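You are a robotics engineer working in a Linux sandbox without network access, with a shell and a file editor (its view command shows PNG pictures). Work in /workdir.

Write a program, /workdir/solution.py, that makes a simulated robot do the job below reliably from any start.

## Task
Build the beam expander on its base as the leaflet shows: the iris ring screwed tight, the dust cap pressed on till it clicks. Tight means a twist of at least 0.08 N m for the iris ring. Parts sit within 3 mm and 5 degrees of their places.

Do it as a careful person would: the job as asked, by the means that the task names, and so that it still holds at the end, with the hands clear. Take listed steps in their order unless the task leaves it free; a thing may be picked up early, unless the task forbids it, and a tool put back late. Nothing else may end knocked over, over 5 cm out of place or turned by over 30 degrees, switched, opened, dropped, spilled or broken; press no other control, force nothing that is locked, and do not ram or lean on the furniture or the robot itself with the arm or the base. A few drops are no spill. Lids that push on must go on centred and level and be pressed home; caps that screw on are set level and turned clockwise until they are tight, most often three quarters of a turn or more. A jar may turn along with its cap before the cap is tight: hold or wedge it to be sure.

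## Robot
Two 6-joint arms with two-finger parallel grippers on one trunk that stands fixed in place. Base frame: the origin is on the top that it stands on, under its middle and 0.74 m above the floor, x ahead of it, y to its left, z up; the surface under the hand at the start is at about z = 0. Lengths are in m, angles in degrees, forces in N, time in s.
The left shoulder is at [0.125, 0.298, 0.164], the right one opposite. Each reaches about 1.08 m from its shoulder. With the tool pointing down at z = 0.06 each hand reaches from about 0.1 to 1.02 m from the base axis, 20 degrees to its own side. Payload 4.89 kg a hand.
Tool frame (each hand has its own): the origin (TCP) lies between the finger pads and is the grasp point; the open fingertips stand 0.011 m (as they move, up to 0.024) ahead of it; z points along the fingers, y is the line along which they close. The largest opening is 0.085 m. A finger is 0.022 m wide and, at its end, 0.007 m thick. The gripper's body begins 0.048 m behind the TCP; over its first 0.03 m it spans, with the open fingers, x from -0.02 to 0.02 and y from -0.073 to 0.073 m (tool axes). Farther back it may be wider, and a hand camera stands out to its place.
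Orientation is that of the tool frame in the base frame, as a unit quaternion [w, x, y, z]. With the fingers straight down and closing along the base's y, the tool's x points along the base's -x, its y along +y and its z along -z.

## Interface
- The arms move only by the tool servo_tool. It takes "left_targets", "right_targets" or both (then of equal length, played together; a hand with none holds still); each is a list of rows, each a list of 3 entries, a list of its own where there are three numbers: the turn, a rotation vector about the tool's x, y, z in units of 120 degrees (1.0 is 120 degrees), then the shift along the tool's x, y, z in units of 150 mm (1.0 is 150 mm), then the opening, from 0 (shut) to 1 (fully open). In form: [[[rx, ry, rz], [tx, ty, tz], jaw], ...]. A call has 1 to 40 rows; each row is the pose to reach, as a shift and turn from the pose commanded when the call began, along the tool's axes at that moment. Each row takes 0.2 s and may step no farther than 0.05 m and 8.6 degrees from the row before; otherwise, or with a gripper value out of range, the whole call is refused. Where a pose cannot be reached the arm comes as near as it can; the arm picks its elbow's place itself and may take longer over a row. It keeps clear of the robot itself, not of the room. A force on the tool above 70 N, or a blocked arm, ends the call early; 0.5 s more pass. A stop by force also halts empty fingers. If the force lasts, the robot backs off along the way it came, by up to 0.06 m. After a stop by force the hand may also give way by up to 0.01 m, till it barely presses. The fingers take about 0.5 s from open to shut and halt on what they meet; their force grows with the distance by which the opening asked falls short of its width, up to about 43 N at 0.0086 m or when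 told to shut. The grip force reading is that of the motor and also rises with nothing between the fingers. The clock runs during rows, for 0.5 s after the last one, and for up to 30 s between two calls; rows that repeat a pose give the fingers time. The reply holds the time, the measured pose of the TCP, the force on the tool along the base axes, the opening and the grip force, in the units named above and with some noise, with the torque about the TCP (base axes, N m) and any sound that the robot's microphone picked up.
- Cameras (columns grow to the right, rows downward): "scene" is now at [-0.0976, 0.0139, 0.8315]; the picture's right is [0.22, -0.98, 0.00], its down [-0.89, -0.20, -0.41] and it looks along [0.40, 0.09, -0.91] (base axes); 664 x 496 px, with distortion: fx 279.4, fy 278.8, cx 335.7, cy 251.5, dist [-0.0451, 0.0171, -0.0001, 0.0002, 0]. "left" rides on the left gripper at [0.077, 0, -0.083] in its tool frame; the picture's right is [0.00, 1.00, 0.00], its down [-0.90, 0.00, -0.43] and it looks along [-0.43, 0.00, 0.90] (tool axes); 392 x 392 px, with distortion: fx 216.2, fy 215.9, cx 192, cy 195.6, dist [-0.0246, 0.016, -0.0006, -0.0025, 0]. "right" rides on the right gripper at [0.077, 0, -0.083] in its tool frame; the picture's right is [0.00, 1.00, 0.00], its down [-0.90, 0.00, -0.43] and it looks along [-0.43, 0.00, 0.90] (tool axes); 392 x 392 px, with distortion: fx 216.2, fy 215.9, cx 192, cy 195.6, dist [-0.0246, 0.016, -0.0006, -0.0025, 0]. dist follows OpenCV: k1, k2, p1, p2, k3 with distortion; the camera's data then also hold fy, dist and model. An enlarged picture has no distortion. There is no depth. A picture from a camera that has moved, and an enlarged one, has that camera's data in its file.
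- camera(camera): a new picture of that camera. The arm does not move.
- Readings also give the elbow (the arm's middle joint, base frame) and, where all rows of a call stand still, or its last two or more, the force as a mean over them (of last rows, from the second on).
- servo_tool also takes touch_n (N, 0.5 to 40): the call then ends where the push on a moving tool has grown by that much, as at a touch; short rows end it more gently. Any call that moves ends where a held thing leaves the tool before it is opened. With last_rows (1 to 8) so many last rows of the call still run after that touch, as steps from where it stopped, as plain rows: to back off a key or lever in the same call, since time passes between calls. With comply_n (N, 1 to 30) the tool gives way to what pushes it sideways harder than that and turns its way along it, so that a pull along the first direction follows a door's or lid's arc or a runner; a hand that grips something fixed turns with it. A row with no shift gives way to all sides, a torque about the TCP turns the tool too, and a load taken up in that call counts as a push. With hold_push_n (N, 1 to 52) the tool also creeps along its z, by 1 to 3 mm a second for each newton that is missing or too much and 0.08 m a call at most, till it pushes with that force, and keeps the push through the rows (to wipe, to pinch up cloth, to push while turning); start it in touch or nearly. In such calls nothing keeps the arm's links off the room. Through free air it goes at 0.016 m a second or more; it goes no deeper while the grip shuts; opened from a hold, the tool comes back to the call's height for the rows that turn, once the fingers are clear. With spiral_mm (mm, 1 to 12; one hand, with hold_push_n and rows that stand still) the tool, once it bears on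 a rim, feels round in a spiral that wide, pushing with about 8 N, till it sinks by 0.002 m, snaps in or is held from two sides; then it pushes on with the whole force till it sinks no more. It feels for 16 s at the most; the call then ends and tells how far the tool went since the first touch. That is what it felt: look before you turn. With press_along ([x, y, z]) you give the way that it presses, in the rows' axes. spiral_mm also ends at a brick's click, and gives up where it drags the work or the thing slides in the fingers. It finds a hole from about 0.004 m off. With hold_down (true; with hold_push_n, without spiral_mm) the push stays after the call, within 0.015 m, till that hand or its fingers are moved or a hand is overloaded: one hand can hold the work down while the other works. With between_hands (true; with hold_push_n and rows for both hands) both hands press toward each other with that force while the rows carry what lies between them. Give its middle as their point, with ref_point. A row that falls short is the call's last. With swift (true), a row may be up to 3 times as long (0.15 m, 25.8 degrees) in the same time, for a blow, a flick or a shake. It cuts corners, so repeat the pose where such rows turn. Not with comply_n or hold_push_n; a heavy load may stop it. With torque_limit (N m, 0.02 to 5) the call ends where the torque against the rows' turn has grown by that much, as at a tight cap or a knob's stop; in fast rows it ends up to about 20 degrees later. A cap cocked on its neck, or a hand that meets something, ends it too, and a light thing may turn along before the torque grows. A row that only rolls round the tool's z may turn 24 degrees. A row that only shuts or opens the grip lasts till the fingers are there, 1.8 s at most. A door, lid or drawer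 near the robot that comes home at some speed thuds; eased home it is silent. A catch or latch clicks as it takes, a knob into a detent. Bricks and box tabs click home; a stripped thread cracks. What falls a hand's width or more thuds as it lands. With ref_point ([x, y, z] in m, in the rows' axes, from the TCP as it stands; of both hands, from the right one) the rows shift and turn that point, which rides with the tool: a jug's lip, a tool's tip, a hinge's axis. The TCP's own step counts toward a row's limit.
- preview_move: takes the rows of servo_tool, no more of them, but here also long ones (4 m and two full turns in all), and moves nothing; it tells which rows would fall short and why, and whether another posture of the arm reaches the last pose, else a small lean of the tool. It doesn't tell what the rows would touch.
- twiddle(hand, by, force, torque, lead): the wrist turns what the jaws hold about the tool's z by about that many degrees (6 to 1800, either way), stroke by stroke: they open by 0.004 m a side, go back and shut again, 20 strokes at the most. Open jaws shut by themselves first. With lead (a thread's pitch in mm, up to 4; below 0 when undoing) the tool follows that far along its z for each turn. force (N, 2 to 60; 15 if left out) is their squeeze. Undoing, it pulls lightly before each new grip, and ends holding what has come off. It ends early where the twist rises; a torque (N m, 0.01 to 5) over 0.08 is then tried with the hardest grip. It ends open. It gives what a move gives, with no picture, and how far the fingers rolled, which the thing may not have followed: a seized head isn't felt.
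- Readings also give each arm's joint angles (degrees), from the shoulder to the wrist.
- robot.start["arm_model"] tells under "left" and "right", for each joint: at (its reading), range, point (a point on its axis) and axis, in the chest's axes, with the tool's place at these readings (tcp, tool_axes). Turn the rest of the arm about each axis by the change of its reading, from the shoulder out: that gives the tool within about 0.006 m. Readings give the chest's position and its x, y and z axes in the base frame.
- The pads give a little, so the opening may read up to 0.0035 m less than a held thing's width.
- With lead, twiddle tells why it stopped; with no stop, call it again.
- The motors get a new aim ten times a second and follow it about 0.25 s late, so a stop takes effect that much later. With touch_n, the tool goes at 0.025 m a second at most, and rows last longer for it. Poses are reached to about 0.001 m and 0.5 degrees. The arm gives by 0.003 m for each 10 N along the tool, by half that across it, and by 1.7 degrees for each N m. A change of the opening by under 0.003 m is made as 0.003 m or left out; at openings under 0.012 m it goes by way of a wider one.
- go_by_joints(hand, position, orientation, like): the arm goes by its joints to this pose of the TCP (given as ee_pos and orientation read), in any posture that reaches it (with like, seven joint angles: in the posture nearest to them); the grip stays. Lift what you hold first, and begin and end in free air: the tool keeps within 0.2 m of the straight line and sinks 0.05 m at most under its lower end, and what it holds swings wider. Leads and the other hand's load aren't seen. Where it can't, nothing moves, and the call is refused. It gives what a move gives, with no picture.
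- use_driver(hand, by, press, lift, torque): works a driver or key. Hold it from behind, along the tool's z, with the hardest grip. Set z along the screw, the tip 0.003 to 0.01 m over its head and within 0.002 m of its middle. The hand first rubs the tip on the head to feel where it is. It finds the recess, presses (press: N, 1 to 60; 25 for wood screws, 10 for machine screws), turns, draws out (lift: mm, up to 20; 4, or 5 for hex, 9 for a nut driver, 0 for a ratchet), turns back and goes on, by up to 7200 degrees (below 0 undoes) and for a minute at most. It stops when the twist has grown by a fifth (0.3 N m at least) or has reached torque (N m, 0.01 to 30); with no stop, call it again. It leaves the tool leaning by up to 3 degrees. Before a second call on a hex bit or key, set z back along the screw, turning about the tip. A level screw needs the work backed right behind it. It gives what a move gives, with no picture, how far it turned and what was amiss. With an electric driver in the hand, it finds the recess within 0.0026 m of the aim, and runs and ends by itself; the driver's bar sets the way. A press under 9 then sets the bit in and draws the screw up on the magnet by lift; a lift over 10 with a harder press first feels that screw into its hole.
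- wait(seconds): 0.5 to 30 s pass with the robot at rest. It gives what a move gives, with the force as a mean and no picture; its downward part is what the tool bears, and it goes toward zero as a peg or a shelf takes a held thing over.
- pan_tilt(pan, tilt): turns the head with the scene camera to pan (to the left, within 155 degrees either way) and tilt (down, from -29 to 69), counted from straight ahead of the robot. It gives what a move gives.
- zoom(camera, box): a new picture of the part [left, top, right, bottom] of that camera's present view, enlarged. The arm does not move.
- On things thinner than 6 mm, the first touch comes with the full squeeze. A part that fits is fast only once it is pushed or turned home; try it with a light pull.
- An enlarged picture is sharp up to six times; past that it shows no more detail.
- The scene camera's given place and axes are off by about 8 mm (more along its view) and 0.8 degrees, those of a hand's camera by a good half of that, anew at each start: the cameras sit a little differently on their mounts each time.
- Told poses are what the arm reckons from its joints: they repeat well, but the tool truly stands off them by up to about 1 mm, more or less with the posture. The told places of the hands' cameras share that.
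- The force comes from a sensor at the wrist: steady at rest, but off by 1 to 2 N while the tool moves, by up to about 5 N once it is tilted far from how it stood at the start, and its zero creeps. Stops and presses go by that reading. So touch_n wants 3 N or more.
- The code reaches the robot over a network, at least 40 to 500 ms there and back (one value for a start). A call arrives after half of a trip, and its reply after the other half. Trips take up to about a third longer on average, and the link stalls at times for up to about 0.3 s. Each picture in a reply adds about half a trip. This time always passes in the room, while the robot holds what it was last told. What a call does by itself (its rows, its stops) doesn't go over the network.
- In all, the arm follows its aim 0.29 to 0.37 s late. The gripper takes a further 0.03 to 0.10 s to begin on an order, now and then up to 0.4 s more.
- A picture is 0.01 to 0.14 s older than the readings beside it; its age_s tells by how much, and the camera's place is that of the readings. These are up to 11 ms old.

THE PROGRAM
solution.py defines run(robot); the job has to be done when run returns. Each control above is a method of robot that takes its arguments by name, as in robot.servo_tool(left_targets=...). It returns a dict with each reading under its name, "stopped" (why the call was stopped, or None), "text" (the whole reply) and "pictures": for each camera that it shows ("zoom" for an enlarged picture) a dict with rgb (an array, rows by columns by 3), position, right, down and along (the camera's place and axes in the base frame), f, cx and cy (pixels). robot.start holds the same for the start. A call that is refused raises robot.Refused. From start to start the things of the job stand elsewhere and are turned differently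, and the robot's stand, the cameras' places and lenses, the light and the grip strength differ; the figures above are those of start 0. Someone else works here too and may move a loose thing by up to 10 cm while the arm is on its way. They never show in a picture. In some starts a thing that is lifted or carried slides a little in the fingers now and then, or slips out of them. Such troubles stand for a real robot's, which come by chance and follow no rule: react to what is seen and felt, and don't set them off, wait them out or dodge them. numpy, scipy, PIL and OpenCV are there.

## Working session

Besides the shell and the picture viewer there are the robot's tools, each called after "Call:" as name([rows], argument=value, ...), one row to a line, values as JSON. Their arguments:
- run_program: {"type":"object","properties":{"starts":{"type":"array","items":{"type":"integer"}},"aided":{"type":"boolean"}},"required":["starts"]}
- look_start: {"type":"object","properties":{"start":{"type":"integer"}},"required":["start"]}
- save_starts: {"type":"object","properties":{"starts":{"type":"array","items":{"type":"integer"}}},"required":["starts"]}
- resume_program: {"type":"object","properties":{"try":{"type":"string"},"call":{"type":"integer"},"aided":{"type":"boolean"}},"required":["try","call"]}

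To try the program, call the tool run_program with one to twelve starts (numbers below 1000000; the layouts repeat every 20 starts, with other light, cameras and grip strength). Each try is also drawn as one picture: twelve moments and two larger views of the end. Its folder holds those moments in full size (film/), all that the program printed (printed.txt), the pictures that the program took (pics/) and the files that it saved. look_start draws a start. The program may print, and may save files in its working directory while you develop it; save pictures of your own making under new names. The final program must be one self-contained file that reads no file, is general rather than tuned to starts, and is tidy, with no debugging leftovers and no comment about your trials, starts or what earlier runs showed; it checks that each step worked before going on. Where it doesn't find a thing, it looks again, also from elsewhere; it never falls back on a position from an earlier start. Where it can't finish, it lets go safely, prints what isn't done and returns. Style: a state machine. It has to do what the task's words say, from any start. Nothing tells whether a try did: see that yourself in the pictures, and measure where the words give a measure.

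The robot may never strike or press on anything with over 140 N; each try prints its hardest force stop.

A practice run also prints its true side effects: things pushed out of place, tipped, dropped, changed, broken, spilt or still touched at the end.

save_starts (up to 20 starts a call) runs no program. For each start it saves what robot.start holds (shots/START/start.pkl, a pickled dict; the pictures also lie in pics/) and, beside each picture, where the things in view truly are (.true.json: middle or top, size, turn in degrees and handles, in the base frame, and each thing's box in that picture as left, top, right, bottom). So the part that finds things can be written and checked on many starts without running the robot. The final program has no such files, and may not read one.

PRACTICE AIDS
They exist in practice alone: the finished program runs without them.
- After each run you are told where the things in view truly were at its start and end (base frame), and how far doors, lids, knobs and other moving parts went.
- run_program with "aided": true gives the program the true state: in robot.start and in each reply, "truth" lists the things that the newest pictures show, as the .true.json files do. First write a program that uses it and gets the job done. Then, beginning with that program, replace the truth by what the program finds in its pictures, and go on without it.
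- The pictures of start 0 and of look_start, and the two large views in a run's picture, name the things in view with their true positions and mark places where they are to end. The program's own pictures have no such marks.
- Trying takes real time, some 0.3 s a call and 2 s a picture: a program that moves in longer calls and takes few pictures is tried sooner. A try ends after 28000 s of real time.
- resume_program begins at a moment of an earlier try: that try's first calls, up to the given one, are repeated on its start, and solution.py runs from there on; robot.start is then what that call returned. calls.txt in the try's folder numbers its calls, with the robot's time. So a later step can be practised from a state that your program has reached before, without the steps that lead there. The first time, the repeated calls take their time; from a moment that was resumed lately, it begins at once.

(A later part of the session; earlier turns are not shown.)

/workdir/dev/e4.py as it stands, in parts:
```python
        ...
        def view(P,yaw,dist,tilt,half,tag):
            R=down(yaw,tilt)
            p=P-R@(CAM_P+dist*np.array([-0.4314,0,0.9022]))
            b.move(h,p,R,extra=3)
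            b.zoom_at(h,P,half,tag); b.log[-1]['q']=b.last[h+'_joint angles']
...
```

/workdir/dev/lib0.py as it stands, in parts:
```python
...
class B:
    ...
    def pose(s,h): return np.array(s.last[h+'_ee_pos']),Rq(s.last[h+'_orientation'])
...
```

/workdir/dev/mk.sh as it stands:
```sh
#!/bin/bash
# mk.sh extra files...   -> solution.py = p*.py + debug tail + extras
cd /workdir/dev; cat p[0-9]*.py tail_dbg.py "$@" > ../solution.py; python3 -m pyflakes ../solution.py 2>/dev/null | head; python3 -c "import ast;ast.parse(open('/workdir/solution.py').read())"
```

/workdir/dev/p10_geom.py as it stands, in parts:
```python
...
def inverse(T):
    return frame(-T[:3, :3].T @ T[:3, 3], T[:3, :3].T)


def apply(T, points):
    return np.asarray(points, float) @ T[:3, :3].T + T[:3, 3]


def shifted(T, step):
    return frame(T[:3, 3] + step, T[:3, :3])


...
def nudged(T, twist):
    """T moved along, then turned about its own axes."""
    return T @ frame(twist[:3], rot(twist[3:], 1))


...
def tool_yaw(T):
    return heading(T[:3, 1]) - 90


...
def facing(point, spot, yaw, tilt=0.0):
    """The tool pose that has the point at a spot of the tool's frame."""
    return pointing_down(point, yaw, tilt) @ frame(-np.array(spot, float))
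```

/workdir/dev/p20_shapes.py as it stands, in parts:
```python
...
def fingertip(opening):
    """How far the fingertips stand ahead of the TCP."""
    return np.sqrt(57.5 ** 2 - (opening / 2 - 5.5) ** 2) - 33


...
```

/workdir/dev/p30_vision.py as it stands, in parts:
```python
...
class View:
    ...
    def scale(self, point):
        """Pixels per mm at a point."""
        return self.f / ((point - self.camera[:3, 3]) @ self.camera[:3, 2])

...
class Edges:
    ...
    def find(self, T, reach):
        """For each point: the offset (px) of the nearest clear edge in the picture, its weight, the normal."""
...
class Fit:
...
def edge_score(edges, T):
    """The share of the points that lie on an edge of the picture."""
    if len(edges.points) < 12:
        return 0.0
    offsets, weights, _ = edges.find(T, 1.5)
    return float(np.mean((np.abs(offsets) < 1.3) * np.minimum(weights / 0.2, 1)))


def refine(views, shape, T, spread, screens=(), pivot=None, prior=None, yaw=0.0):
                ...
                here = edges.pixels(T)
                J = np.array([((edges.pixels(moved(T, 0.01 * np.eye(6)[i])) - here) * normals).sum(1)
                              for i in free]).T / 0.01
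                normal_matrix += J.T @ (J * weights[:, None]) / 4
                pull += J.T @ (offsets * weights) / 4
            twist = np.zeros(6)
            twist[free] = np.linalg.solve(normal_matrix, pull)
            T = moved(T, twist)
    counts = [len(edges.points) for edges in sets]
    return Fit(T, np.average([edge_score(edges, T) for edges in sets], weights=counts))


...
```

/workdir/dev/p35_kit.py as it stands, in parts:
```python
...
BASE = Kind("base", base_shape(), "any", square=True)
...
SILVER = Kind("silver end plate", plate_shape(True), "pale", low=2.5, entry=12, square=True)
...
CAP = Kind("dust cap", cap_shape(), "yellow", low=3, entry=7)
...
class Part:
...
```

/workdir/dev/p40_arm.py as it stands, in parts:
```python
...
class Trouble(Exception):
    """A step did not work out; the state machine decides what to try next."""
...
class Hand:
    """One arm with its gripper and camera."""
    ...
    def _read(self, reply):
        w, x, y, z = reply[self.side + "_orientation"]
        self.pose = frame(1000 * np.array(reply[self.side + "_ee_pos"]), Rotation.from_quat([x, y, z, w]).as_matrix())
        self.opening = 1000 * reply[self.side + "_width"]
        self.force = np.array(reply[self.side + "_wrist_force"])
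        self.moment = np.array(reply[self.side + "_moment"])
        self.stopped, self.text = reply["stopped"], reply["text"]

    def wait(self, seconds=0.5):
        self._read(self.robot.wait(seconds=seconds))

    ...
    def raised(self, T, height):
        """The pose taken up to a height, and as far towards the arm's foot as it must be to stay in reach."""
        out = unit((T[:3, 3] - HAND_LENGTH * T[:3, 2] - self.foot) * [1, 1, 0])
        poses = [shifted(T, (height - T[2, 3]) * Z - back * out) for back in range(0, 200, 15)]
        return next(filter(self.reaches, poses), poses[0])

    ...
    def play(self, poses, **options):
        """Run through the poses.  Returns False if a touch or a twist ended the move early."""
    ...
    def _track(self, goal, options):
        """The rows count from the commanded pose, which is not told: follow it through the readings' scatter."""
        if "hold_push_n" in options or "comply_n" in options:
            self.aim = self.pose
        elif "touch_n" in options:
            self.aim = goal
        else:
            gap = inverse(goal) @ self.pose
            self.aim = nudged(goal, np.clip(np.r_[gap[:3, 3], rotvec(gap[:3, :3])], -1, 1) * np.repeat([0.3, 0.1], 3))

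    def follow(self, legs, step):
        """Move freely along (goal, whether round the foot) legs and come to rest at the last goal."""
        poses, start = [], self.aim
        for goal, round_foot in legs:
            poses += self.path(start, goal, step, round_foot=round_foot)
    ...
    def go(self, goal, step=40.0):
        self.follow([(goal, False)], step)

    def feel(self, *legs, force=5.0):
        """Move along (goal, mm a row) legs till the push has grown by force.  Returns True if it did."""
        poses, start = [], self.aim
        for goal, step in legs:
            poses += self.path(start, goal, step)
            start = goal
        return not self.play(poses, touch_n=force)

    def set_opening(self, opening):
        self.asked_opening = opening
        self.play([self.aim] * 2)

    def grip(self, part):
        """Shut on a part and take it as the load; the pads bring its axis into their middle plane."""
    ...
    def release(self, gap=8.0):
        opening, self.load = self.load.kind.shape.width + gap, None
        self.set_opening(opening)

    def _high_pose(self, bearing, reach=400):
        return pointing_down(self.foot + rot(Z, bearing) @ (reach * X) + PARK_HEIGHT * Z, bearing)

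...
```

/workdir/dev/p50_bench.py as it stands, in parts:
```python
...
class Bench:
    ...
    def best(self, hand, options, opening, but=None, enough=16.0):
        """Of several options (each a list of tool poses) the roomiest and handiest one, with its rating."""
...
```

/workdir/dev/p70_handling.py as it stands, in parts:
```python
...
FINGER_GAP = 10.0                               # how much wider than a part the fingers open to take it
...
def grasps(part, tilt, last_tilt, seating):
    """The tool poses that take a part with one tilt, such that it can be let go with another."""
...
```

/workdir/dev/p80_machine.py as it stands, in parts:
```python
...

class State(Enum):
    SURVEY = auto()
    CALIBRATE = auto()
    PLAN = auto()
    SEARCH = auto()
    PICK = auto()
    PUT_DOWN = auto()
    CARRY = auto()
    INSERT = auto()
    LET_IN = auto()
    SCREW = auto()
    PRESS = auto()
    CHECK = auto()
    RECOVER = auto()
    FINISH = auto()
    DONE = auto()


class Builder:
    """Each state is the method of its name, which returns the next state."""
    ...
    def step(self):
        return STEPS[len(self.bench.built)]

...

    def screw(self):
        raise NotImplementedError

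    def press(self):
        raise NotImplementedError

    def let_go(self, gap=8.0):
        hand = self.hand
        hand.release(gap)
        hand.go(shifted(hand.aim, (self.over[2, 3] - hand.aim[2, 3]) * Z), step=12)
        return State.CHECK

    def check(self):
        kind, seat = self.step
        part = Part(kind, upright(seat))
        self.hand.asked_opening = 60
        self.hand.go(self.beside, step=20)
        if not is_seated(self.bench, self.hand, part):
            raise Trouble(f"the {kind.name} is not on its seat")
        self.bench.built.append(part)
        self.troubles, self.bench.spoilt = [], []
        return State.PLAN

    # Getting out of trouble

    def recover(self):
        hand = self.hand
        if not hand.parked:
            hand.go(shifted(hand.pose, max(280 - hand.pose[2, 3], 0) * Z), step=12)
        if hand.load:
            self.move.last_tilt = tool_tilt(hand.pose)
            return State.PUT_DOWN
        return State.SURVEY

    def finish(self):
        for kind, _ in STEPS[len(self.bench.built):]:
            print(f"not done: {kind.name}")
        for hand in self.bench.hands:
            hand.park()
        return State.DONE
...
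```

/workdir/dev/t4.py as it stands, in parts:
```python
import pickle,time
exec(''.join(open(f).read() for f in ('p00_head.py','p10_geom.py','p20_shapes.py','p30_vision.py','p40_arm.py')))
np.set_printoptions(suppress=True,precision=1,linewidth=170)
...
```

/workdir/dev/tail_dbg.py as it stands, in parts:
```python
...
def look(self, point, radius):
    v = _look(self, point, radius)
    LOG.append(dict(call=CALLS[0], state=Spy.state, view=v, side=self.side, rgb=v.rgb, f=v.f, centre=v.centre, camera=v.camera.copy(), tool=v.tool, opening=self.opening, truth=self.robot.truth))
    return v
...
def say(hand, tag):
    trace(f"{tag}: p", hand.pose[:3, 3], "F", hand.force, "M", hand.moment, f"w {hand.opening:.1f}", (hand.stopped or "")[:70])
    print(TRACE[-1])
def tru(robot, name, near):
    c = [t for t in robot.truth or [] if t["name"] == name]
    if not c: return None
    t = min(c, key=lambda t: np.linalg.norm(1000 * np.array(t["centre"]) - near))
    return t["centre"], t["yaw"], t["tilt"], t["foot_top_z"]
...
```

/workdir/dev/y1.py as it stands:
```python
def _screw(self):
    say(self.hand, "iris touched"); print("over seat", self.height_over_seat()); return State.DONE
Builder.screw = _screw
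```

View /workdir/runs/025_start18/over2.jpg

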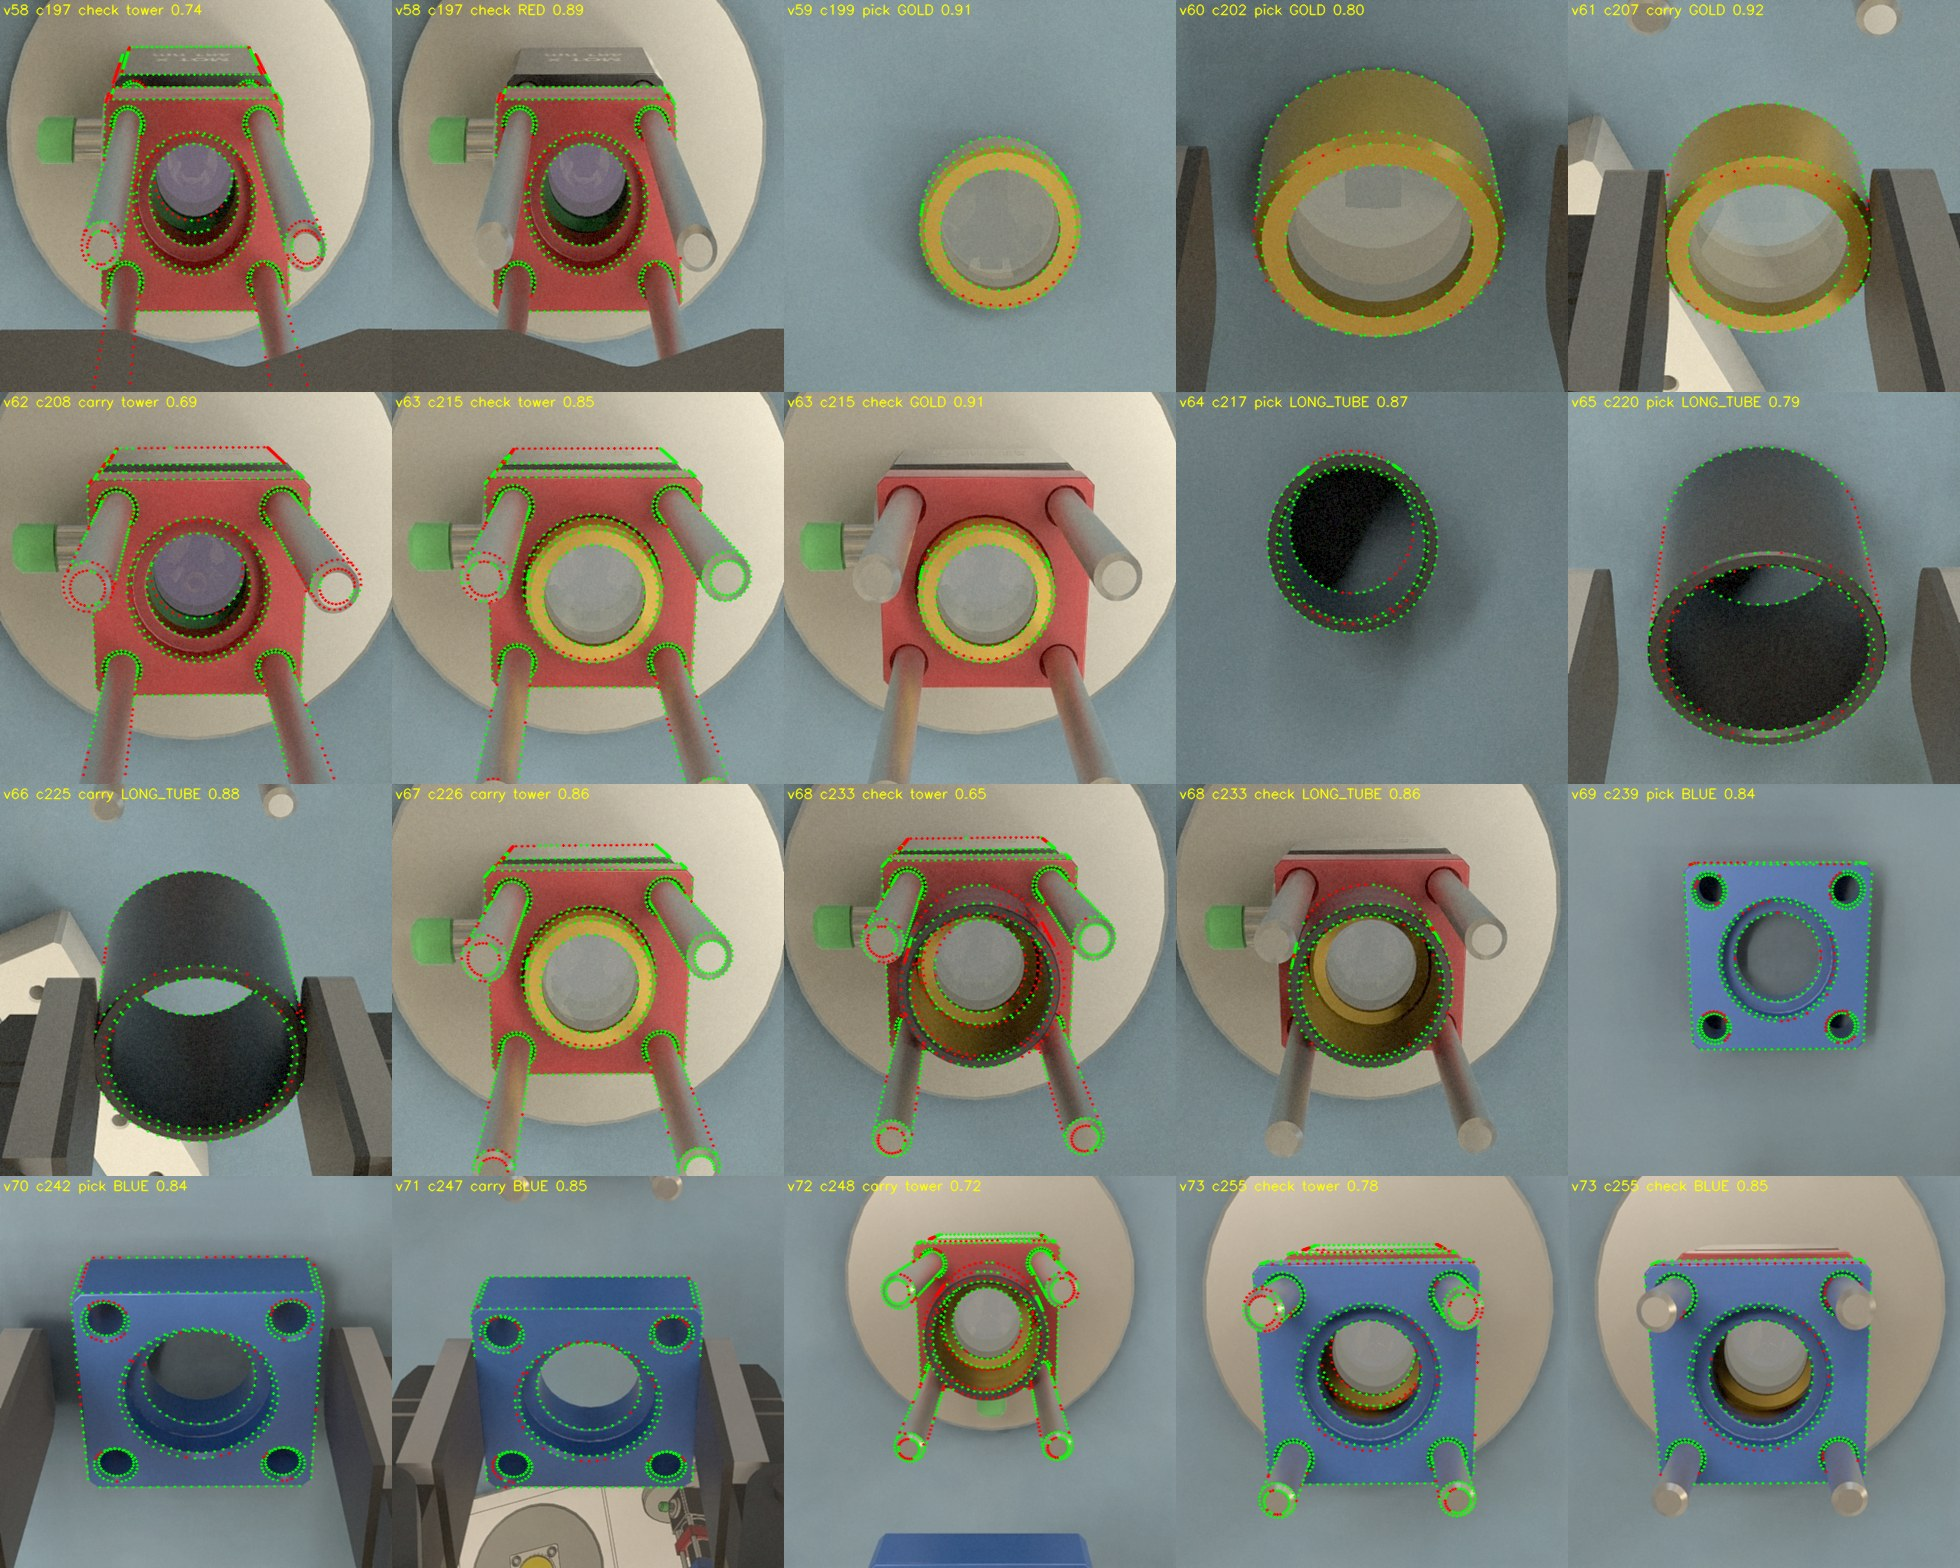

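```bash
cd /workdir/dev && python3 - <<'E'
s=open('p30_vision.py').read()
s=s.replace('''    counts = [len(edges.points) for edges in sets]
    return Fit(T, np.average([edge_score(edges, T) for edges in sets], weights=counts))
''','''    return Fit(T, min(edge_score(edges, T) for edges in sets))
''')
open('p30_vision.py','w').write(s)
s=open('p40_arm.py').read()
s=s.replace('''        if "hold_push_n" in options or "comply_n" in options:
            self.aim = self.pose
        elif "touch_n" in options:
            self.aim = goal
        else:
            gap = inverse(goal) @ self.pose
''','''        gap = inverse(goal) @ self.pose
        if "hold_push_n" in options or np.linalg.norm(gap[:3, 3]) > 3 or "out of reach" in self.text:
            self.aim = self.pose
        elif "touch_n" in options:
            self.aim = goal
        else:
''')
open('p40_arm.py','w').write(s)
s=open('p80_machine.py').read()
s=s.replace("hand.go(shifted(hand.pose, max(280 - hand.pose[2, 3], 0) * Z), step=12)","hand.go(shifted(hand.pose, 40 * Z), step=12)\n            hand.go(hand.raised(hand.aim, max(hand.aim[2, 3], 280)), step=25)")
open('p80_machine.py','w').write(s)
E
echo 'RESUME="/workdir/runs/025_start18/state273.pkl"' > r.py; ./mk.sh y1.py r.py
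```

```text
(no output)
```

Call:
resume_program(try="runs/025_start18", call=273, aided=true)

```text
start 18: the program ran to its end; ended at 850 s after 118 calls; force stops 0; side effects: exp iris is still touched; picture: runs/026_start18/film.png
truly, at the start (base frame, m): fibre port base middle [0.28, 0.045, 0.027], turned -20.0 degrees; cage rod middle [0.371, 0.257, 0.067], turned -86.0 degrees; cage rod middle [0.373, 0.223, 0.067], turned -86.0 degrees; cage rod middle [0.376, 0.189, 0.067], turned -86.0 degrees; cage rod middle [0.378, 0.156, 0.067], turned -86.0 degrees; green lens cell middle [0.298, -0.24, 0.007], turned -107.0 degrees; red cage plate middle [0.399, -0.074, 0.006], turned 105.0 degrees; gold waveplate cell middle [0.226, -0.156, 0.007], turned -147.0 degrees; long lens tube middle [0.532, -0.21, 0.015], turned 79.0 degrees; blue cage plate middle [0.214, -0.268, 0.006], turned 14.0 degrees; purple lens cell middle [0.326, -0.16, 0.007], turned 30.0 degrees; short lens tube middle [0.301, 0.174, 0.008], turned -66.0 degrees; silver end plate middle [0.174, 0.205, 0.01], turned -124.0 degrees; iris ring middle [0.385, -0.268, 0.011], turned -80.0 degrees; dust cap middle [0.112, 0.009, 0.007], turned 3.0 degrees; expander leaflet middle [0.578, 0.089, 0.133], turned -91.0 degrees
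truly, at the end (base frame, m): fibre port base middle [0.28, 0.045, 0.027], turned -20.0 degrees; cage rod middle [0.289, 0.026, 0.089], turned -50.0 degrees; cage rod middle [0.261, 0.036, 0.089], turned -125.0 degrees; short lens tube middle [0.281, 0.045, 0.132], turned -115.0 degrees; red cage plate middle [0.28, 0.045, 0.075], turned 70.0 degrees; long lens tube middle [0.281, 0.045, 0.096], turned -151.0 degrees; blue cage plate middle [0.28, 0.045, 0.118], turned 70.0 degrees; silver end plate middle [0.28, 0.045, 0.149], turned -110.0 degrees; iris ring middle [0.28, 0.045, 0.166], turned -24.0 degrees; dust cap middle [0.112, 0.009, 0.007], turned 3.0 degrees; rod stand middle [0.374, 0.206, 0.013], turned -85.0 degrees; expander leaflet middle [0.578, 0.089, 0.133], turned -91.0 degrees
PICK: the short lens tube is not between the fingers
PICK: the left arm fell short of its goal
[391 t850] iris touched: p [280.   44.9 181.8] F [ 0.4 -1.   1.8] M [ 0.13  0.04 -0.01] w 33.2 stopped in row 13 (right hand): the force on the tool changed by as mu
over seat 3.1646962895317756
calls 391 looks 20
```

```bash
cd /workdir/runs/026_start18 && grep -v "feel False" trace.txt | cut -c1-260 | grep -v "servo_tool | stopped in row" | head -150; ls
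```

```text
[273 t590] PICK 11 short lens tube left
[282 t621]   TROUBLE Trouble('the short lens tube is not between the fingers') at [281.3 417.1  29.3]
[282 t621] RECOVER 11 short lens tube right
[284 t627] SURVEY 11 short lens tube right
[300 t641]     loose [('iris', 389, -276, 11, 0), ('short', 188, 386, 8, 0), ('silver', 171, 208, 10, 0), ('dust', 108, 8, 6, 0)] base [279.98  44.53   0.15] missing []
[300 t641] PLAN 11 short lens tube right
[300 t641]     move left [187.56 386.35   7.5 ] pitch 0 yaw 15 tilt 35 35 RELAY cpu 0.4
[300 t641] PICK 11 short lens tube right
[303 t666]     servo_tool | left hand out of reach, approached as far as the arm can: row 14 (row 14: the arm would meet the robot's body; short by 0.012 m and 2.0 degrees)
[303 t666]   TROUBLE Trouble('the left arm fell short of its goal') at [206.7 382.7 192.4]
[303 t666] RECOVER 11 short lens tube left
[305 t670] SURVEY 11 short lens tube left
[321 t682]     loose [('short', 188, 386, 8, 0), ('iris', 389, -276, 11, 0), ('silver', 171, 208, 10, 0), ('dust', 108, 8, 7, 0)] base [279.98  44.53   0.15] missing []
[321 t682] PLAN 11 short lens tube left
[321 t682]     move left [187.56 386.35   7.5 ] pitch 0 yaw -15 tilt 35 35 RELAY cpu 0.4
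[321 t682] PICK 11 short lens tube left
[331 t716] PUT_DOWN 11 short lens tube left
[333 t723]     load moved [-0.09  0.04 -0.  ] [ 0.05  0.04 -0.  ] mid in tool [-4.08  0.03 21.91]
[334 t728]     feel True to goal [0.02 0.26 3.2 ] F [0.2 0.3 0.2]
[336 t731] PLAN 11 short lens tube left
[336 t731]     move left [180.38 -60.19   7.5 ] pitch 0 yaw -60 tilt 0 0 seat cpu 0.7
[336 t731] PICK 11 short lens tube left
[344 t745] CARRY 11 short lens tube left
[346 t750]     load moved [ 0.21 -0.01 -0.34] [-0.13 -0.14 -0.  ] mid in tool [ 0.16  0.   21.11]
[347 t750]     tower moved [-0.06  0.12  0.09] 0.0
[349 t754] INSERT 11 short lens tube left
[350 t759]     feel True to goal [ 0.71 -0.14  3.56] F [ 0.4  0.8 -0.8]
[352 t763] CHECK 11 short lens tube left
[354 t764]     tower moved [-0.02  0.15 -0.07] -0.01
[354 t764] PLAN 12 silver end plate left
[354 t764]     move right [171.3  207.75   9.85] pitch 0 yaw 56 tilt 0 0 seat cpu 0.1
[354 t764] PICK 12 silver end plate left
[366 t800] CARRY 12 silver end plate right
[368 t805]     load moved [ 0.12 -0.05 -0.03] [ 0.11 -0.2  -0.02] mid in tool [-0.14 -0.07 15.71]
[369 t805]     tower moved [ 0.09  0.   -0.05] -0.15
[371 t810] INSERT 12 silver end plate right
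[372 t814]     feel True to goal [0.11 0.11 4.12] F [ 0.3 -0.5  2. ]
[374 t817] CHECK 12 silver end plate right
[376 t819]     tower moved [0.03 0.09 0.32] -0.12
[376 t819] PLAN 13 iris ring right
[376 t819]     move right [ 388.61 -275.52   10.5 ] pitch 0 yaw 0 tilt 0 0 seat cpu 0.8
[376 t819] PICK 13 iris ring right
[384 t834] CARRY 13 iris ring right
[386 t841]     load moved [-0.22 -0.06  0.39] [-0.05 -0.16 -0.  ] mid in tool [ 0.02 -0.05 15.92]
[387 t841]     tower moved [ 0.13  0.01 -0.05] 0.03
[389 t846] INSERT 13 iris ring right
[390 t850]     feel True to goal [-0.2  -0.13  6.89] F [ 0.4 -1.   1.8]
[391 t850]     load moved [-0.16  0.    0.27] [-0.04  0.11  0.  ] mid in tool [ 0.16 -0.04 15.65]
[391 t850] SCREW 13 iris ring right
[391 t850] iris touched: p [280.   44.9 181.8] F [ 0.4 -1.   1.8] M [ 0.13  0.04 -0.01] w 33.2 stopped in row 13 (right hand): the force on the tool changed by as mu
calls.txt
film
film.png
log.pkl
over0.jpg
over1.jpg
pics
printed.txt
solution.py
state273.pkl
state282.pkl
state284.pkl
state300.pkl
state303.pkl
state305.pkl
state321.pkl
state331.pkl
state336.pkl
state344.pkl
state349.pkl
state352.pkl
state354.pkl
state366.pkl
state371.pkl
state374.pkl
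state376.pkl
state384.pkl
state389.pkl
state391.pkl
trace.txt
```

View /workdir/runs/026_start18/over0.jpg

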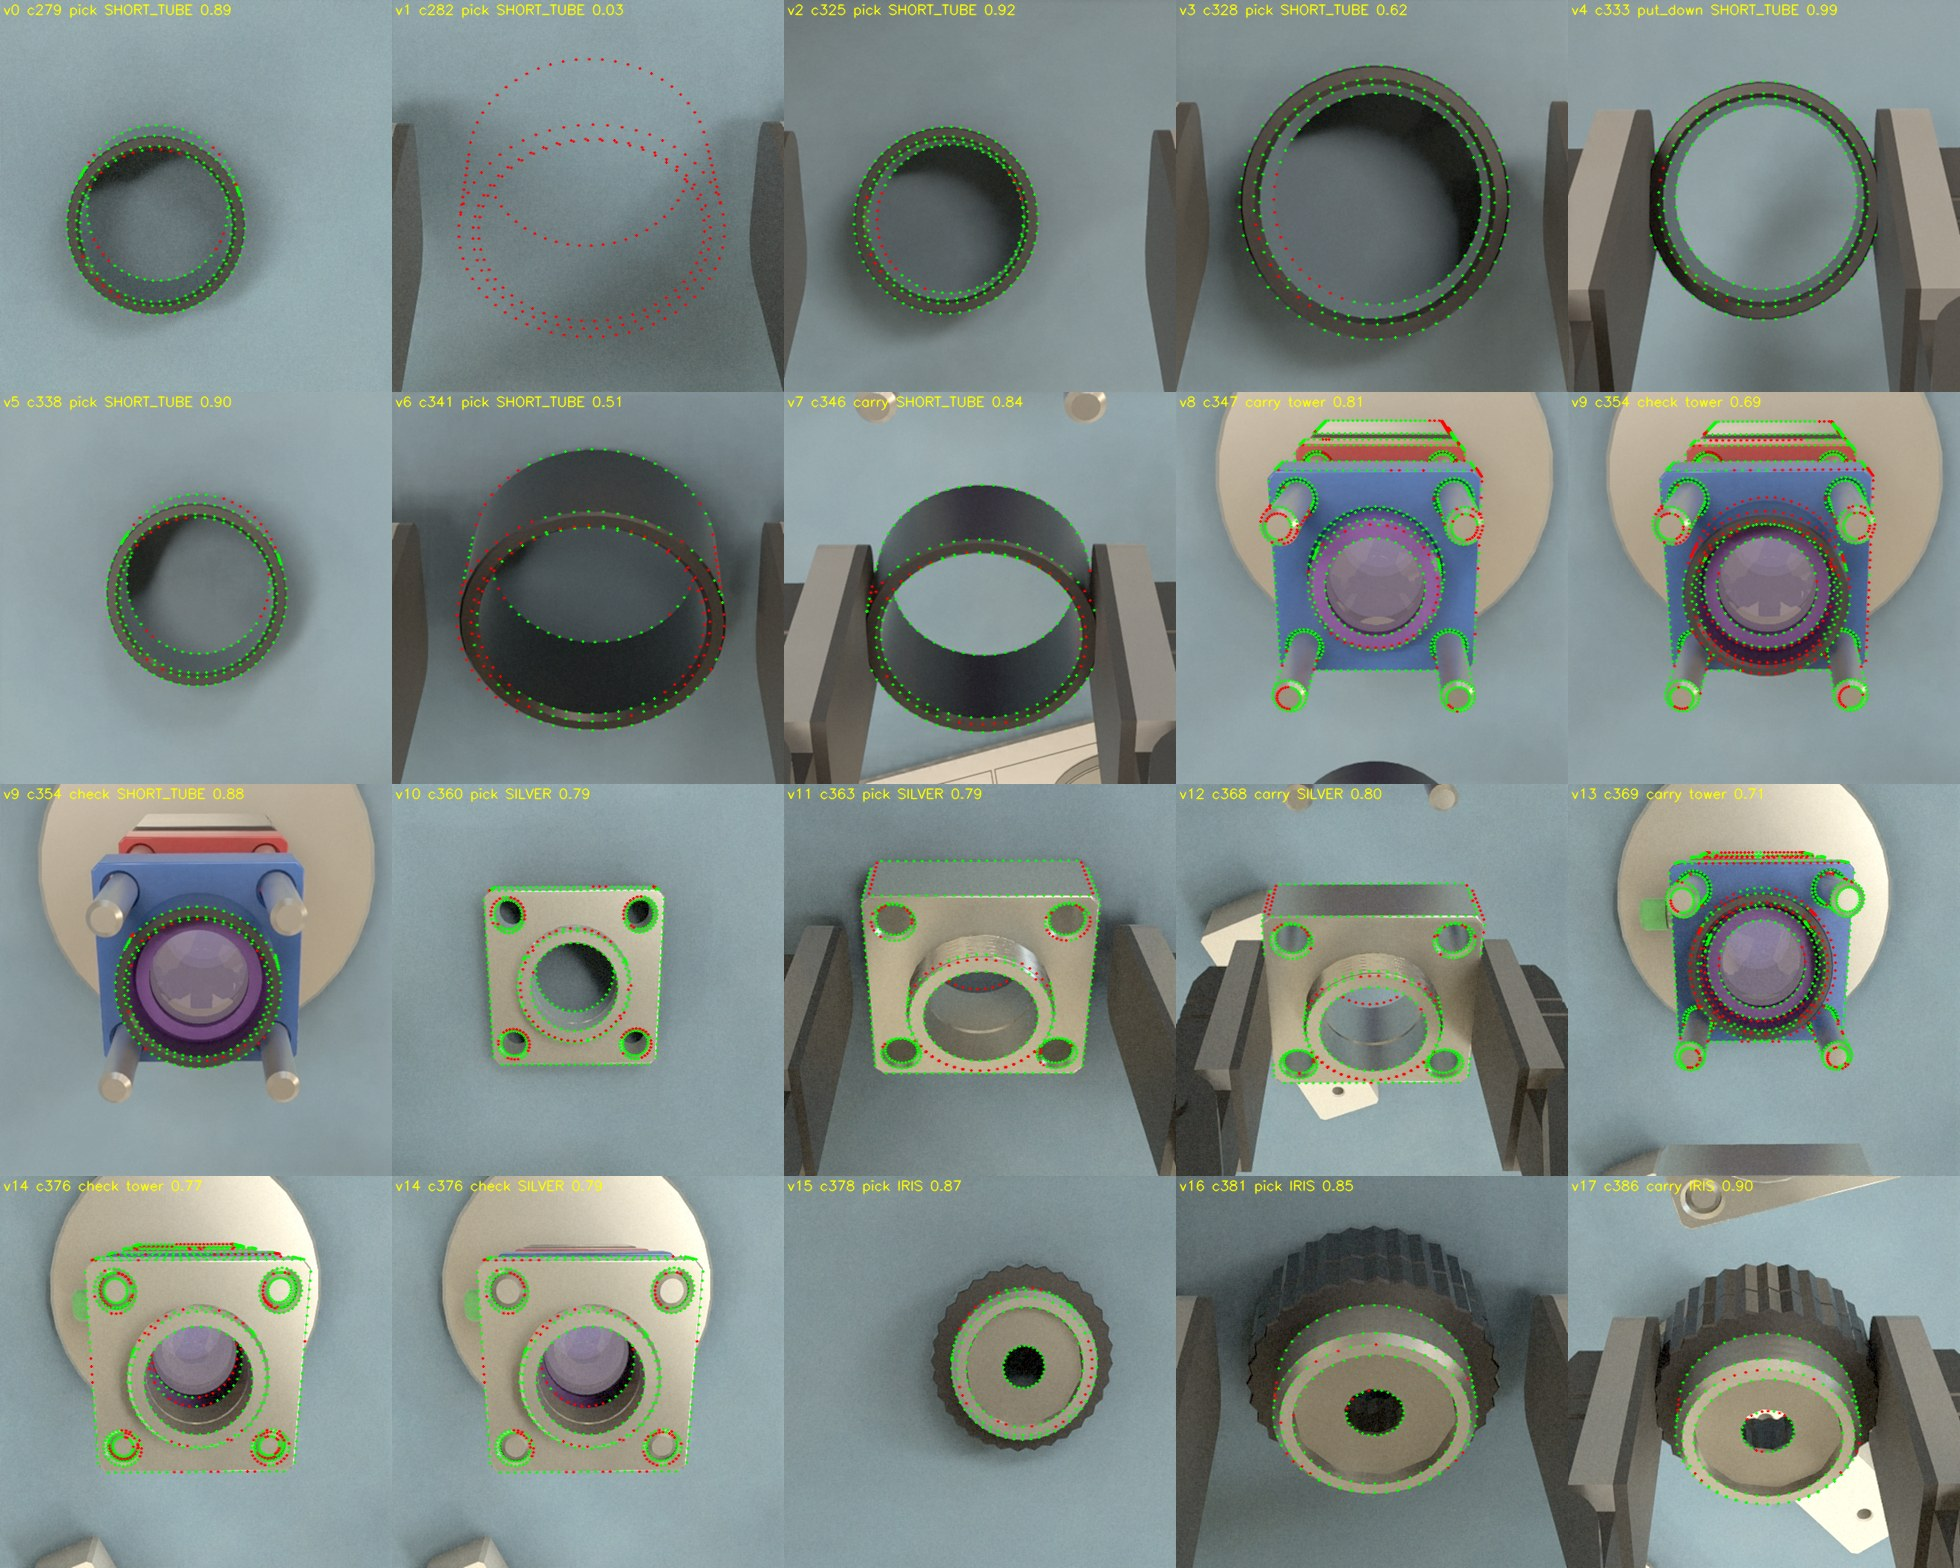

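```bash
cd /workdir/dev && cat > y2.py <<'E'
RESUME="/workdir/runs/026_start18/state391.pkl"
def _screw(self):
    h=self.hand; r=self.robot
    say(h,"start")
    for k in range(4):
        rep=r.twiddle(hand=h.side, by=360, force=15, torque=0.15, lead=1.0)
        h._read(rep); h.aim=h.pose
        say(h,"twiddle"); print([l for l in rep["text"].split("\n") if not l.startswith(("left_","right_","chest","head"))], {k:v for k,v in rep.items() if k not in ("text","pictures","truth") and not k.startswith(("left_","right_","chest","head"))})
        h.look(apply(self.bench.base,165*Z),30); print(tru(r,"iris ring",h.pose[:3,3]), tru(r,"silver end plate",h.pose[:3,3]), tru(r,"fibre port base",h.pose[:3,3]))
        if rep["stopped"]: break
    h.load=None; h.asked_opening=45; h.go(shifted(h.aim,40*Z))
    return State.DONE
Builder.screw=_screw
E
./mk.sh y2.py
```

```text
(no output)
```

Call:
resume_program(try="runs/026_start18", call=391, aided=true)

```text
start 18: the program ran to its end; ended at 957 s after 9 calls; force stops 0; side effects: none; picture: runs/027_start18/film.png
truly, at the start (base frame, m): fibre port base middle [0.28, 0.045, 0.027], turned -20.0 degrees; cage rod middle [0.371, 0.257, 0.067], turned -86.0 degrees; cage rod middle [0.373, 0.223, 0.067], turned -86.0 degrees; cage rod middle [0.376, 0.189, 0.067], turned -86.0 degrees; cage rod middle [0.378, 0.156, 0.067], turned -86.0 degrees; green lens cell middle [0.298, -0.24, 0.007], turned -107.0 degrees; red cage plate middle [0.399, -0.074, 0.006], turned 105.0 degrees; gold waveplate cell middle [0.226, -0.156, 0.007], turned -147.0 degrees; long lens tube middle [0.532, -0.21, 0.015], turned 79.0 degrees; blue cage plate middle [0.214, -0.268, 0.006], turned 14.0 degrees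; purple lens cell middle [0.326, -0.16, 0.007], turned 30.0 degrees; short lens tube middle [0.301, 0.174, 0.008], turned -66.0 degrees; silver end plate middle [0.174, 0.205, 0.01], turned -124.0 degrees; iris ring middle [0.385, -0.268, 0.011], turned -80.0 degrees; dust cap middle [0.112, 0.009, 0.007], turned 3.0 degrees; expander leaflet middle [0.578, 0.089, 0.133], turned -91.0 degrees
truly, at the end (base frame, m): fibre port base middle [0.28, 0.045, 0.027], turned -20.0 degrees; cage rod middle [0.289, 0.025, 0.089], turned -50.0 degrees; cage rod middle [0.261, 0.037, 0.089], turned -124.0 degrees; cage rod middle [0.3, 0.053, 0.089], turned -111.0 degrees; cage rod middle [0.272, 0.064, 0.089], turned -154.0 degrees; red cage plate middle [0.28, 0.045, 0.075], turned 68.0 degrees; gold waveplate cell middle [0.28, 0.045, 0.084], turned -102.0 degrees; long lens tube middle [0.28, 0.045, 0.096], turned -155.0 degrees; blue cage plate middle [0.28, 0.045, 0.118], turned 67.0 degrees; purple lens cell middle [0.28, 0.045, 0.126], turned 66.0 degrees; silver end plate middle [0.28, 0.045, 0.149], turned -114.0 degrees; iris ring middle [0.28, 0.045, 0.163], turned -29.0 degrees; dust cap middle [0.112, 0.009, 0.007], turned 3.0 degrees; rod stand middle [0.374, 0.206, 0.013], turned -85.0 degrees; expander leaflet middle [0.578, 0.089, 0.133], turned -91.0 degrees
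[391 t850] start: p [280.   44.9 181.8] F [ 0.4 -1.   1.8] M [ 0.13  0.04 -0.01] w 33.2 stopped in row 13 (right hand): the force on the tool changed by as mu
[392 t880] twiddle: p [280.1  44.9 181. ] F [ 0.  -0.8  1.1] M [ 0.1  -0.04 -0.04] w 49.9 
['t: 880.0', 'fingers rolled: 360.0', 'strokes: 4'] {'stopped': None, 't': 880.0, 'fingers rolled': 360.0, 'strokes': 4}
([0.28, 0.045, 0.165], -20.0, 0, [0.154, 0.175]) ([0.28, 0.045, 0.149], -114.0, 0, [0.139, 0.159]) ([0.28, 0.045, 0.027], -20.0, 0, [0.0, 0.054])
[394 t910] twiddle: p [280.3  44.8 180.2] F [ 0.6 -0.5  1. ] M [ 0.07  0.05 -0.03] w 49.3 
['t: 910.2', 'fingers rolled: 360.0', 'strokes: 4'] {'stopped': None, 't': 910.2, 'fingers rolled': 360.0, 'strokes': 4}
([0.28, 0.045, 0.164], -18.0, 0, [0.153, 0.174]) ([0.28, 0.045, 0.149], -114.0, 0, [0.139, 0.159]) ([0.28, 0.045, 0.027], -20.0, 0, [0.0, 0.054])
[396 t940] twiddle: p [280.4  44.5 179.6] F [ 0.4 -0.5  1.1] M [ 0.06  0.01 -0.01] w 49.3 
['t: 940.5', 'fingers rolled: 360.0', 'strokes: 4'] {'stopped': None, 't': 940.5, 'fingers rolled': 360.0, 'strokes': 4}
([0.28, 0.045, 0.163], -13.0, 0, [0.152, 0.173]) ([0.28, 0.045, 0.149], -114.0, 0, [0.139, 0.159]) ([0.28, 0.045, 0.027], -20.0, 0, [0.0, 0.054])
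[398 t954] twiddle: p [279.6  44.6 179.7] F [ 0.4 -0.3  1.3] M [0.06 0.01 0.01] w 49.9 the twist at the wrist rose to the torque asked for
['t: 954.5', 'fingers rolled: 14.0', 'strokes: 2', 'stopped: the twist at the wrist rose to the torque asked for'] {'stopped': 'the twist at the wrist rose to the torque asked for', 't': 954.5, 'fingers rolled': 14.0, 'strokes': 2}
([0.28, 0.045, 0.163], -29.0, 0, [0.152, 0.173]) ([0.28, 0.045, 0.149], -114.0, 0, [0.139, 0.159]) ([0.28, 0.045, 0.027], -20.0, 0, [0.0, 0.054])
calls 400 looks 4
```

```bash
cd /workdir/dev && cat > y3.py <<'E'
RESUME="/workdir/runs/026_start18/state391.pkl"
def _screw(self):
    h=self.hand; r=self.robot; h.load=None; h.wait(); h.aim=h.pose
    def yaws():
        h.look(apply(self.bench.base,165*Z),30); return [ (tru(r,n,h.pose[:3,3]) or [0,0])[1] for n in ("iris ring","silver end plate","fibre port base")]
    h.set_opening(20); h.wait(1); m0=h.moment[2]; print("m0",m0,h.opening,yaws())
    T=h.aim
    for a in [-2,-4,-6,-8,-10,-12,-14,-16,-20,-24,-30,-20,-10,-5,0,3,6,9,12,15,18,21,25,30]:
        h.play([nudged(T,[0,0,0,0,0,a])]*4); print(a,f"{h.moment[2]:.3f}",yaws(),[l for l in h.text.split("\n") if "sound" in l],end=" | ")
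    h.set_opening(45); h.go(shifted(h.aim,40*Z))
    return State.DONE
Builder.screw=_screw
E
./mk.sh y3.py
```

```text
(no output)
```

Call:
resume_program(try="runs/027_start18", call=398, aided=true)

```text
start 18: the program ran to its end; ended at 1009 s after 54 calls; force stops 0; side effects: none; picture: runs/028_start18/film.png
truly, at the start (base frame, m): fibre port base middle [0.28, 0.045, 0.027], turned -20.0 degrees; cage rod middle [0.371, 0.257, 0.067], turned -86.0 degrees; cage rod middle [0.373, 0.223, 0.067], turned -86.0 degrees; cage rod middle [0.376, 0.189, 0.067], turned -86.0 degrees; cage rod middle [0.378, 0.156, 0.067], turned -86.0 degrees; green lens cell middle [0.298, -0.24, 0.007], turned -107.0 degrees; red cage plate middle [0.399, -0.074, 0.006], turned 105.0 degrees; gold waveplate cell middle [0.226, -0.156, 0.007], turned -147.0 degrees; long lens tube middle [0.532, -0.21, 0.015], turned 79.0 degrees; blue cage plate middle [0.214, -0.268, 0.006], turned 14.0 degrees; purple lens cell middle [0.326, -0.16, 0.007], turned 30.0 degrees; short lens tube middle [0.301, 0.174, 0.008], turned -66.0 degrees; silver end plate middle [0.174, 0.205, 0.01], turned -124.0 degrees; iris ring middle [0.385, -0.268, 0.011], turned -80.0 degrees; dust cap middle [0.112, 0.009, 0.007], turned 3.0 degrees; expander leaflet middle [0.578, 0.089, 0.133], turned -91.0 degrees
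truly, at the end (base frame, m): fibre port base middle [0.28, 0.045, 0.027], turned -21.0 degrees; cage rod middle [0.289, 0.026, 0.089], turned -54.0 degrees; cage rod middle [0.261, 0.036, 0.089], turned -126.0 degrees; cage rod middle [0.271, 0.064, 0.089], turned -156.0 degrees; red cage plate middle [0.28, 0.045, 0.075], turned 69.0 degrees; long lens tube middle [0.281, 0.045, 0.096], turned -155.0 degrees; blue cage plate middle [0.28, 0.045, 0.118], turned 72.0 degrees; silver end plate middle [0.28, 0.045, 0.149], turned -108.0 degrees; iris ring middle [0.28, 0.045, 0.163], turned -22.0 degrees; dust cap middle [0.112, 0.009, 0.007], turned 3.0 degrees; rod stand middle [0.374, 0.206, 0.013], turned -85.0 degrees; expander leaflet middle [0.578, 0.089, 0.133], turned -91.0 degrees
m0 0.0 34.1 [-29.0, -114.0, -20.0]
-2 -0.030 [-27.0, -112.0, -20.0] [] | -4 -0.020 [-25.0, -110.0, -20.0] [] | -6 -0.010 [-23.0, -108.0, -20.0] [] | -8 -0.020 [-21.0, -106.0, -20.0] [] | -10 -0.060 [-19.0, -104.0, -20.0] [] | -12 -0.090 [-17.0, -102.0, -20.0] [] | -14 -0.150 [-15.0, -102.0, -20.0] [] | -16 -0.160 [-13.0, -101.0, -20.0] [] | -20 -0.150 [-9.0, -101.0, -20.0] [] | -24 -0.130 [-5.0, -102.0, -20.0] [] | -30 -0.070 [1.0, -102.0, -20.0] [] | -20 0.000 [-9.0, -112.0, -20.0] [] | -10 0.080 [-19.0, -116.0, -20.0] [] | -5 0.100 [-23.0, -117.0, -20.0] [] | 0 0.120 [-28.0, -118.0, -20.0] [] | 3 0.150 [-31.0, -118.0, -20.0] [] | 6 0.230 [-34.0, -120.0, -20.0] [] | 9 0.210 [-34.0, -120.0, -20.0] [] | 12 0.130 [-33.0, -118.0, -20.0] [] | 15 0.080 [-31.0, -117.0, -20.0] [] | 18 0.180 [-33.0, -119.0, -20.0] [] | 21 0.280 [-35.0, -120.0, -20.0] [] | 25 0.410 [-37.0, -123.0, -20.0] [] | 30 0.590 [-39.0, -125.0, -21.0] [] | calls 445 looks 25
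```

```bash
cd /workdir/dev && python3 - <<'E'
s=open('p30_vision.py').read()
s=s.replace('''    offsets, weights, _ = edges.find(T, 1.5)
    return float(np.mean((np.abs(offsets) < 1.3) * np.minimum(weights / 0.2, 1)))
''','''    near = max(1.3, 0.22 * edges.view.scale(apply(T, edges.points.mean(0))))
    offsets, weights, _ = edges.find(T, 1.15 * near)
    return float(np.mean((np.abs(offsets) < near) * np.minimum(weights / 0.2, 1)))
''')
open('p30_vision.py','w').write(s)
s=open('p40_arm.py').read()
s=s.replace('''    def _high_pose(self''','''    def tighten(self, torque, lead):
        """Turn what lies between the fingers clockwise.  Returns True if the twist rose to the torque."""
        self.load = None
        self._read(self.robot.twiddle(hand=self.side, by=1440, force=15, torque=torque, lead=lead))
        self.aim, self.asked_opening = self.pose, self.opening
        return "torque asked" in (self.stopped or "")

    def push(self, force):
        """Bear on what the tool touches.  Returns True if a click was heard."""
        self.play([self.aim] * 10, hold_push_n=force)
        return "click" in self.text

    def _high_pose(self''')
open('p40_arm.py','w').write(s)
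s=open('p80_machine.py').read()
s=s.replace('''    def screw(self):
        raise NotImplementedError

    def press(self):
        raise NotImplementedError
''','''    def screw(self):
        hand = self.hand
        tight = hand.tighten(IRIS_TORQUE, IRIS_LEAD) or hand.tighten(IRIS_TORQUE, IRIS_LEAD)
        hand.go(shifted(hand.aim, 30 * Z), step=12)
        if not tight:
            raise Trouble("the iris ring does not get tight")
        return State.SQUARE

    def square(self):
        """The twist has turned the cage within its play: the flat pads set the end plate straight again."""
        bench, hand = self.bench, self.hand
        plate = Part(SILVER, bench.base @ bench.built[-1].pose)
        hand.asked_opening = SILVER.shape.width + FINGER_GAP
        options = [[grasp, shifted(grasp, 45 * Z)] for grasp in grasps(plate, 0, 0, True)]
        poses = bench.best(hand, options, hand.asked_opening, BASE)[1]
        if not poses:
            raise Trouble("there is no way to take the end plate")
        hand.go(poses[1])
        if hand.feel((poses[0], 5), force=5):
            raise Trouble("the fingers met the tower")
        hand.grip(plate)
        hand.release()
        hand.go(poses[1], step=12)
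        return State.CHECK

    def press(self):
        """Leave the cap on its boss and press it home with the shut fingertips."""
        hand, top = self.hand, apply(self.bench.base, np.add(self.step[1], CAP.shape.height * Z))
        home = facing(top, fingertip(0) * Z, tool_yaw(hand.pose))
        hand.release()
        hand.go(shifted(home, 25 * Z), step=12)
        hand.set_opening(0)
        hand.feel((shifted(home, 10 * Z), 4), (shifted(home, -3 * Z), 1), force=5)
        clicked = "click" in hand.text or any(hand.push(force) for force in CAP_PUSHES)
        hand.go(shifted(home, 25 * Z), step=8)
        if not clicked:
            raise Trouble("the dust cap does not click")
        return State.CHECK
''')
s=s.replace("    SCREW = auto()\n","    SCREW = auto()\n    SQUARE = auto()\n")
s=s.replace("\n\nclass State(Enum)","IRIS_TORQUE, IRIS_LEAD = 0.2, 1.0\nCAP_PUSHES = (15, 25, 38, 50)\n\n\nclass State(Enum)")
open('p80_machine.py','w').write(s)
E
cat > y4.py <<'E'
RESUME="/workdir/runs/026_start18/state391.pkl"
_push=Hand.push
def push(self,f):
    say(self,f"before push {f}"); r=_push(self,f); say(self,f"push {f} {r}"); print([l for l in self.text.split("\n") if not l.startswith(("left_","right_","chest","head"))]); return r
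Hand.push=push
E
./mk.sh y4.py
```

```text
(no output)
```

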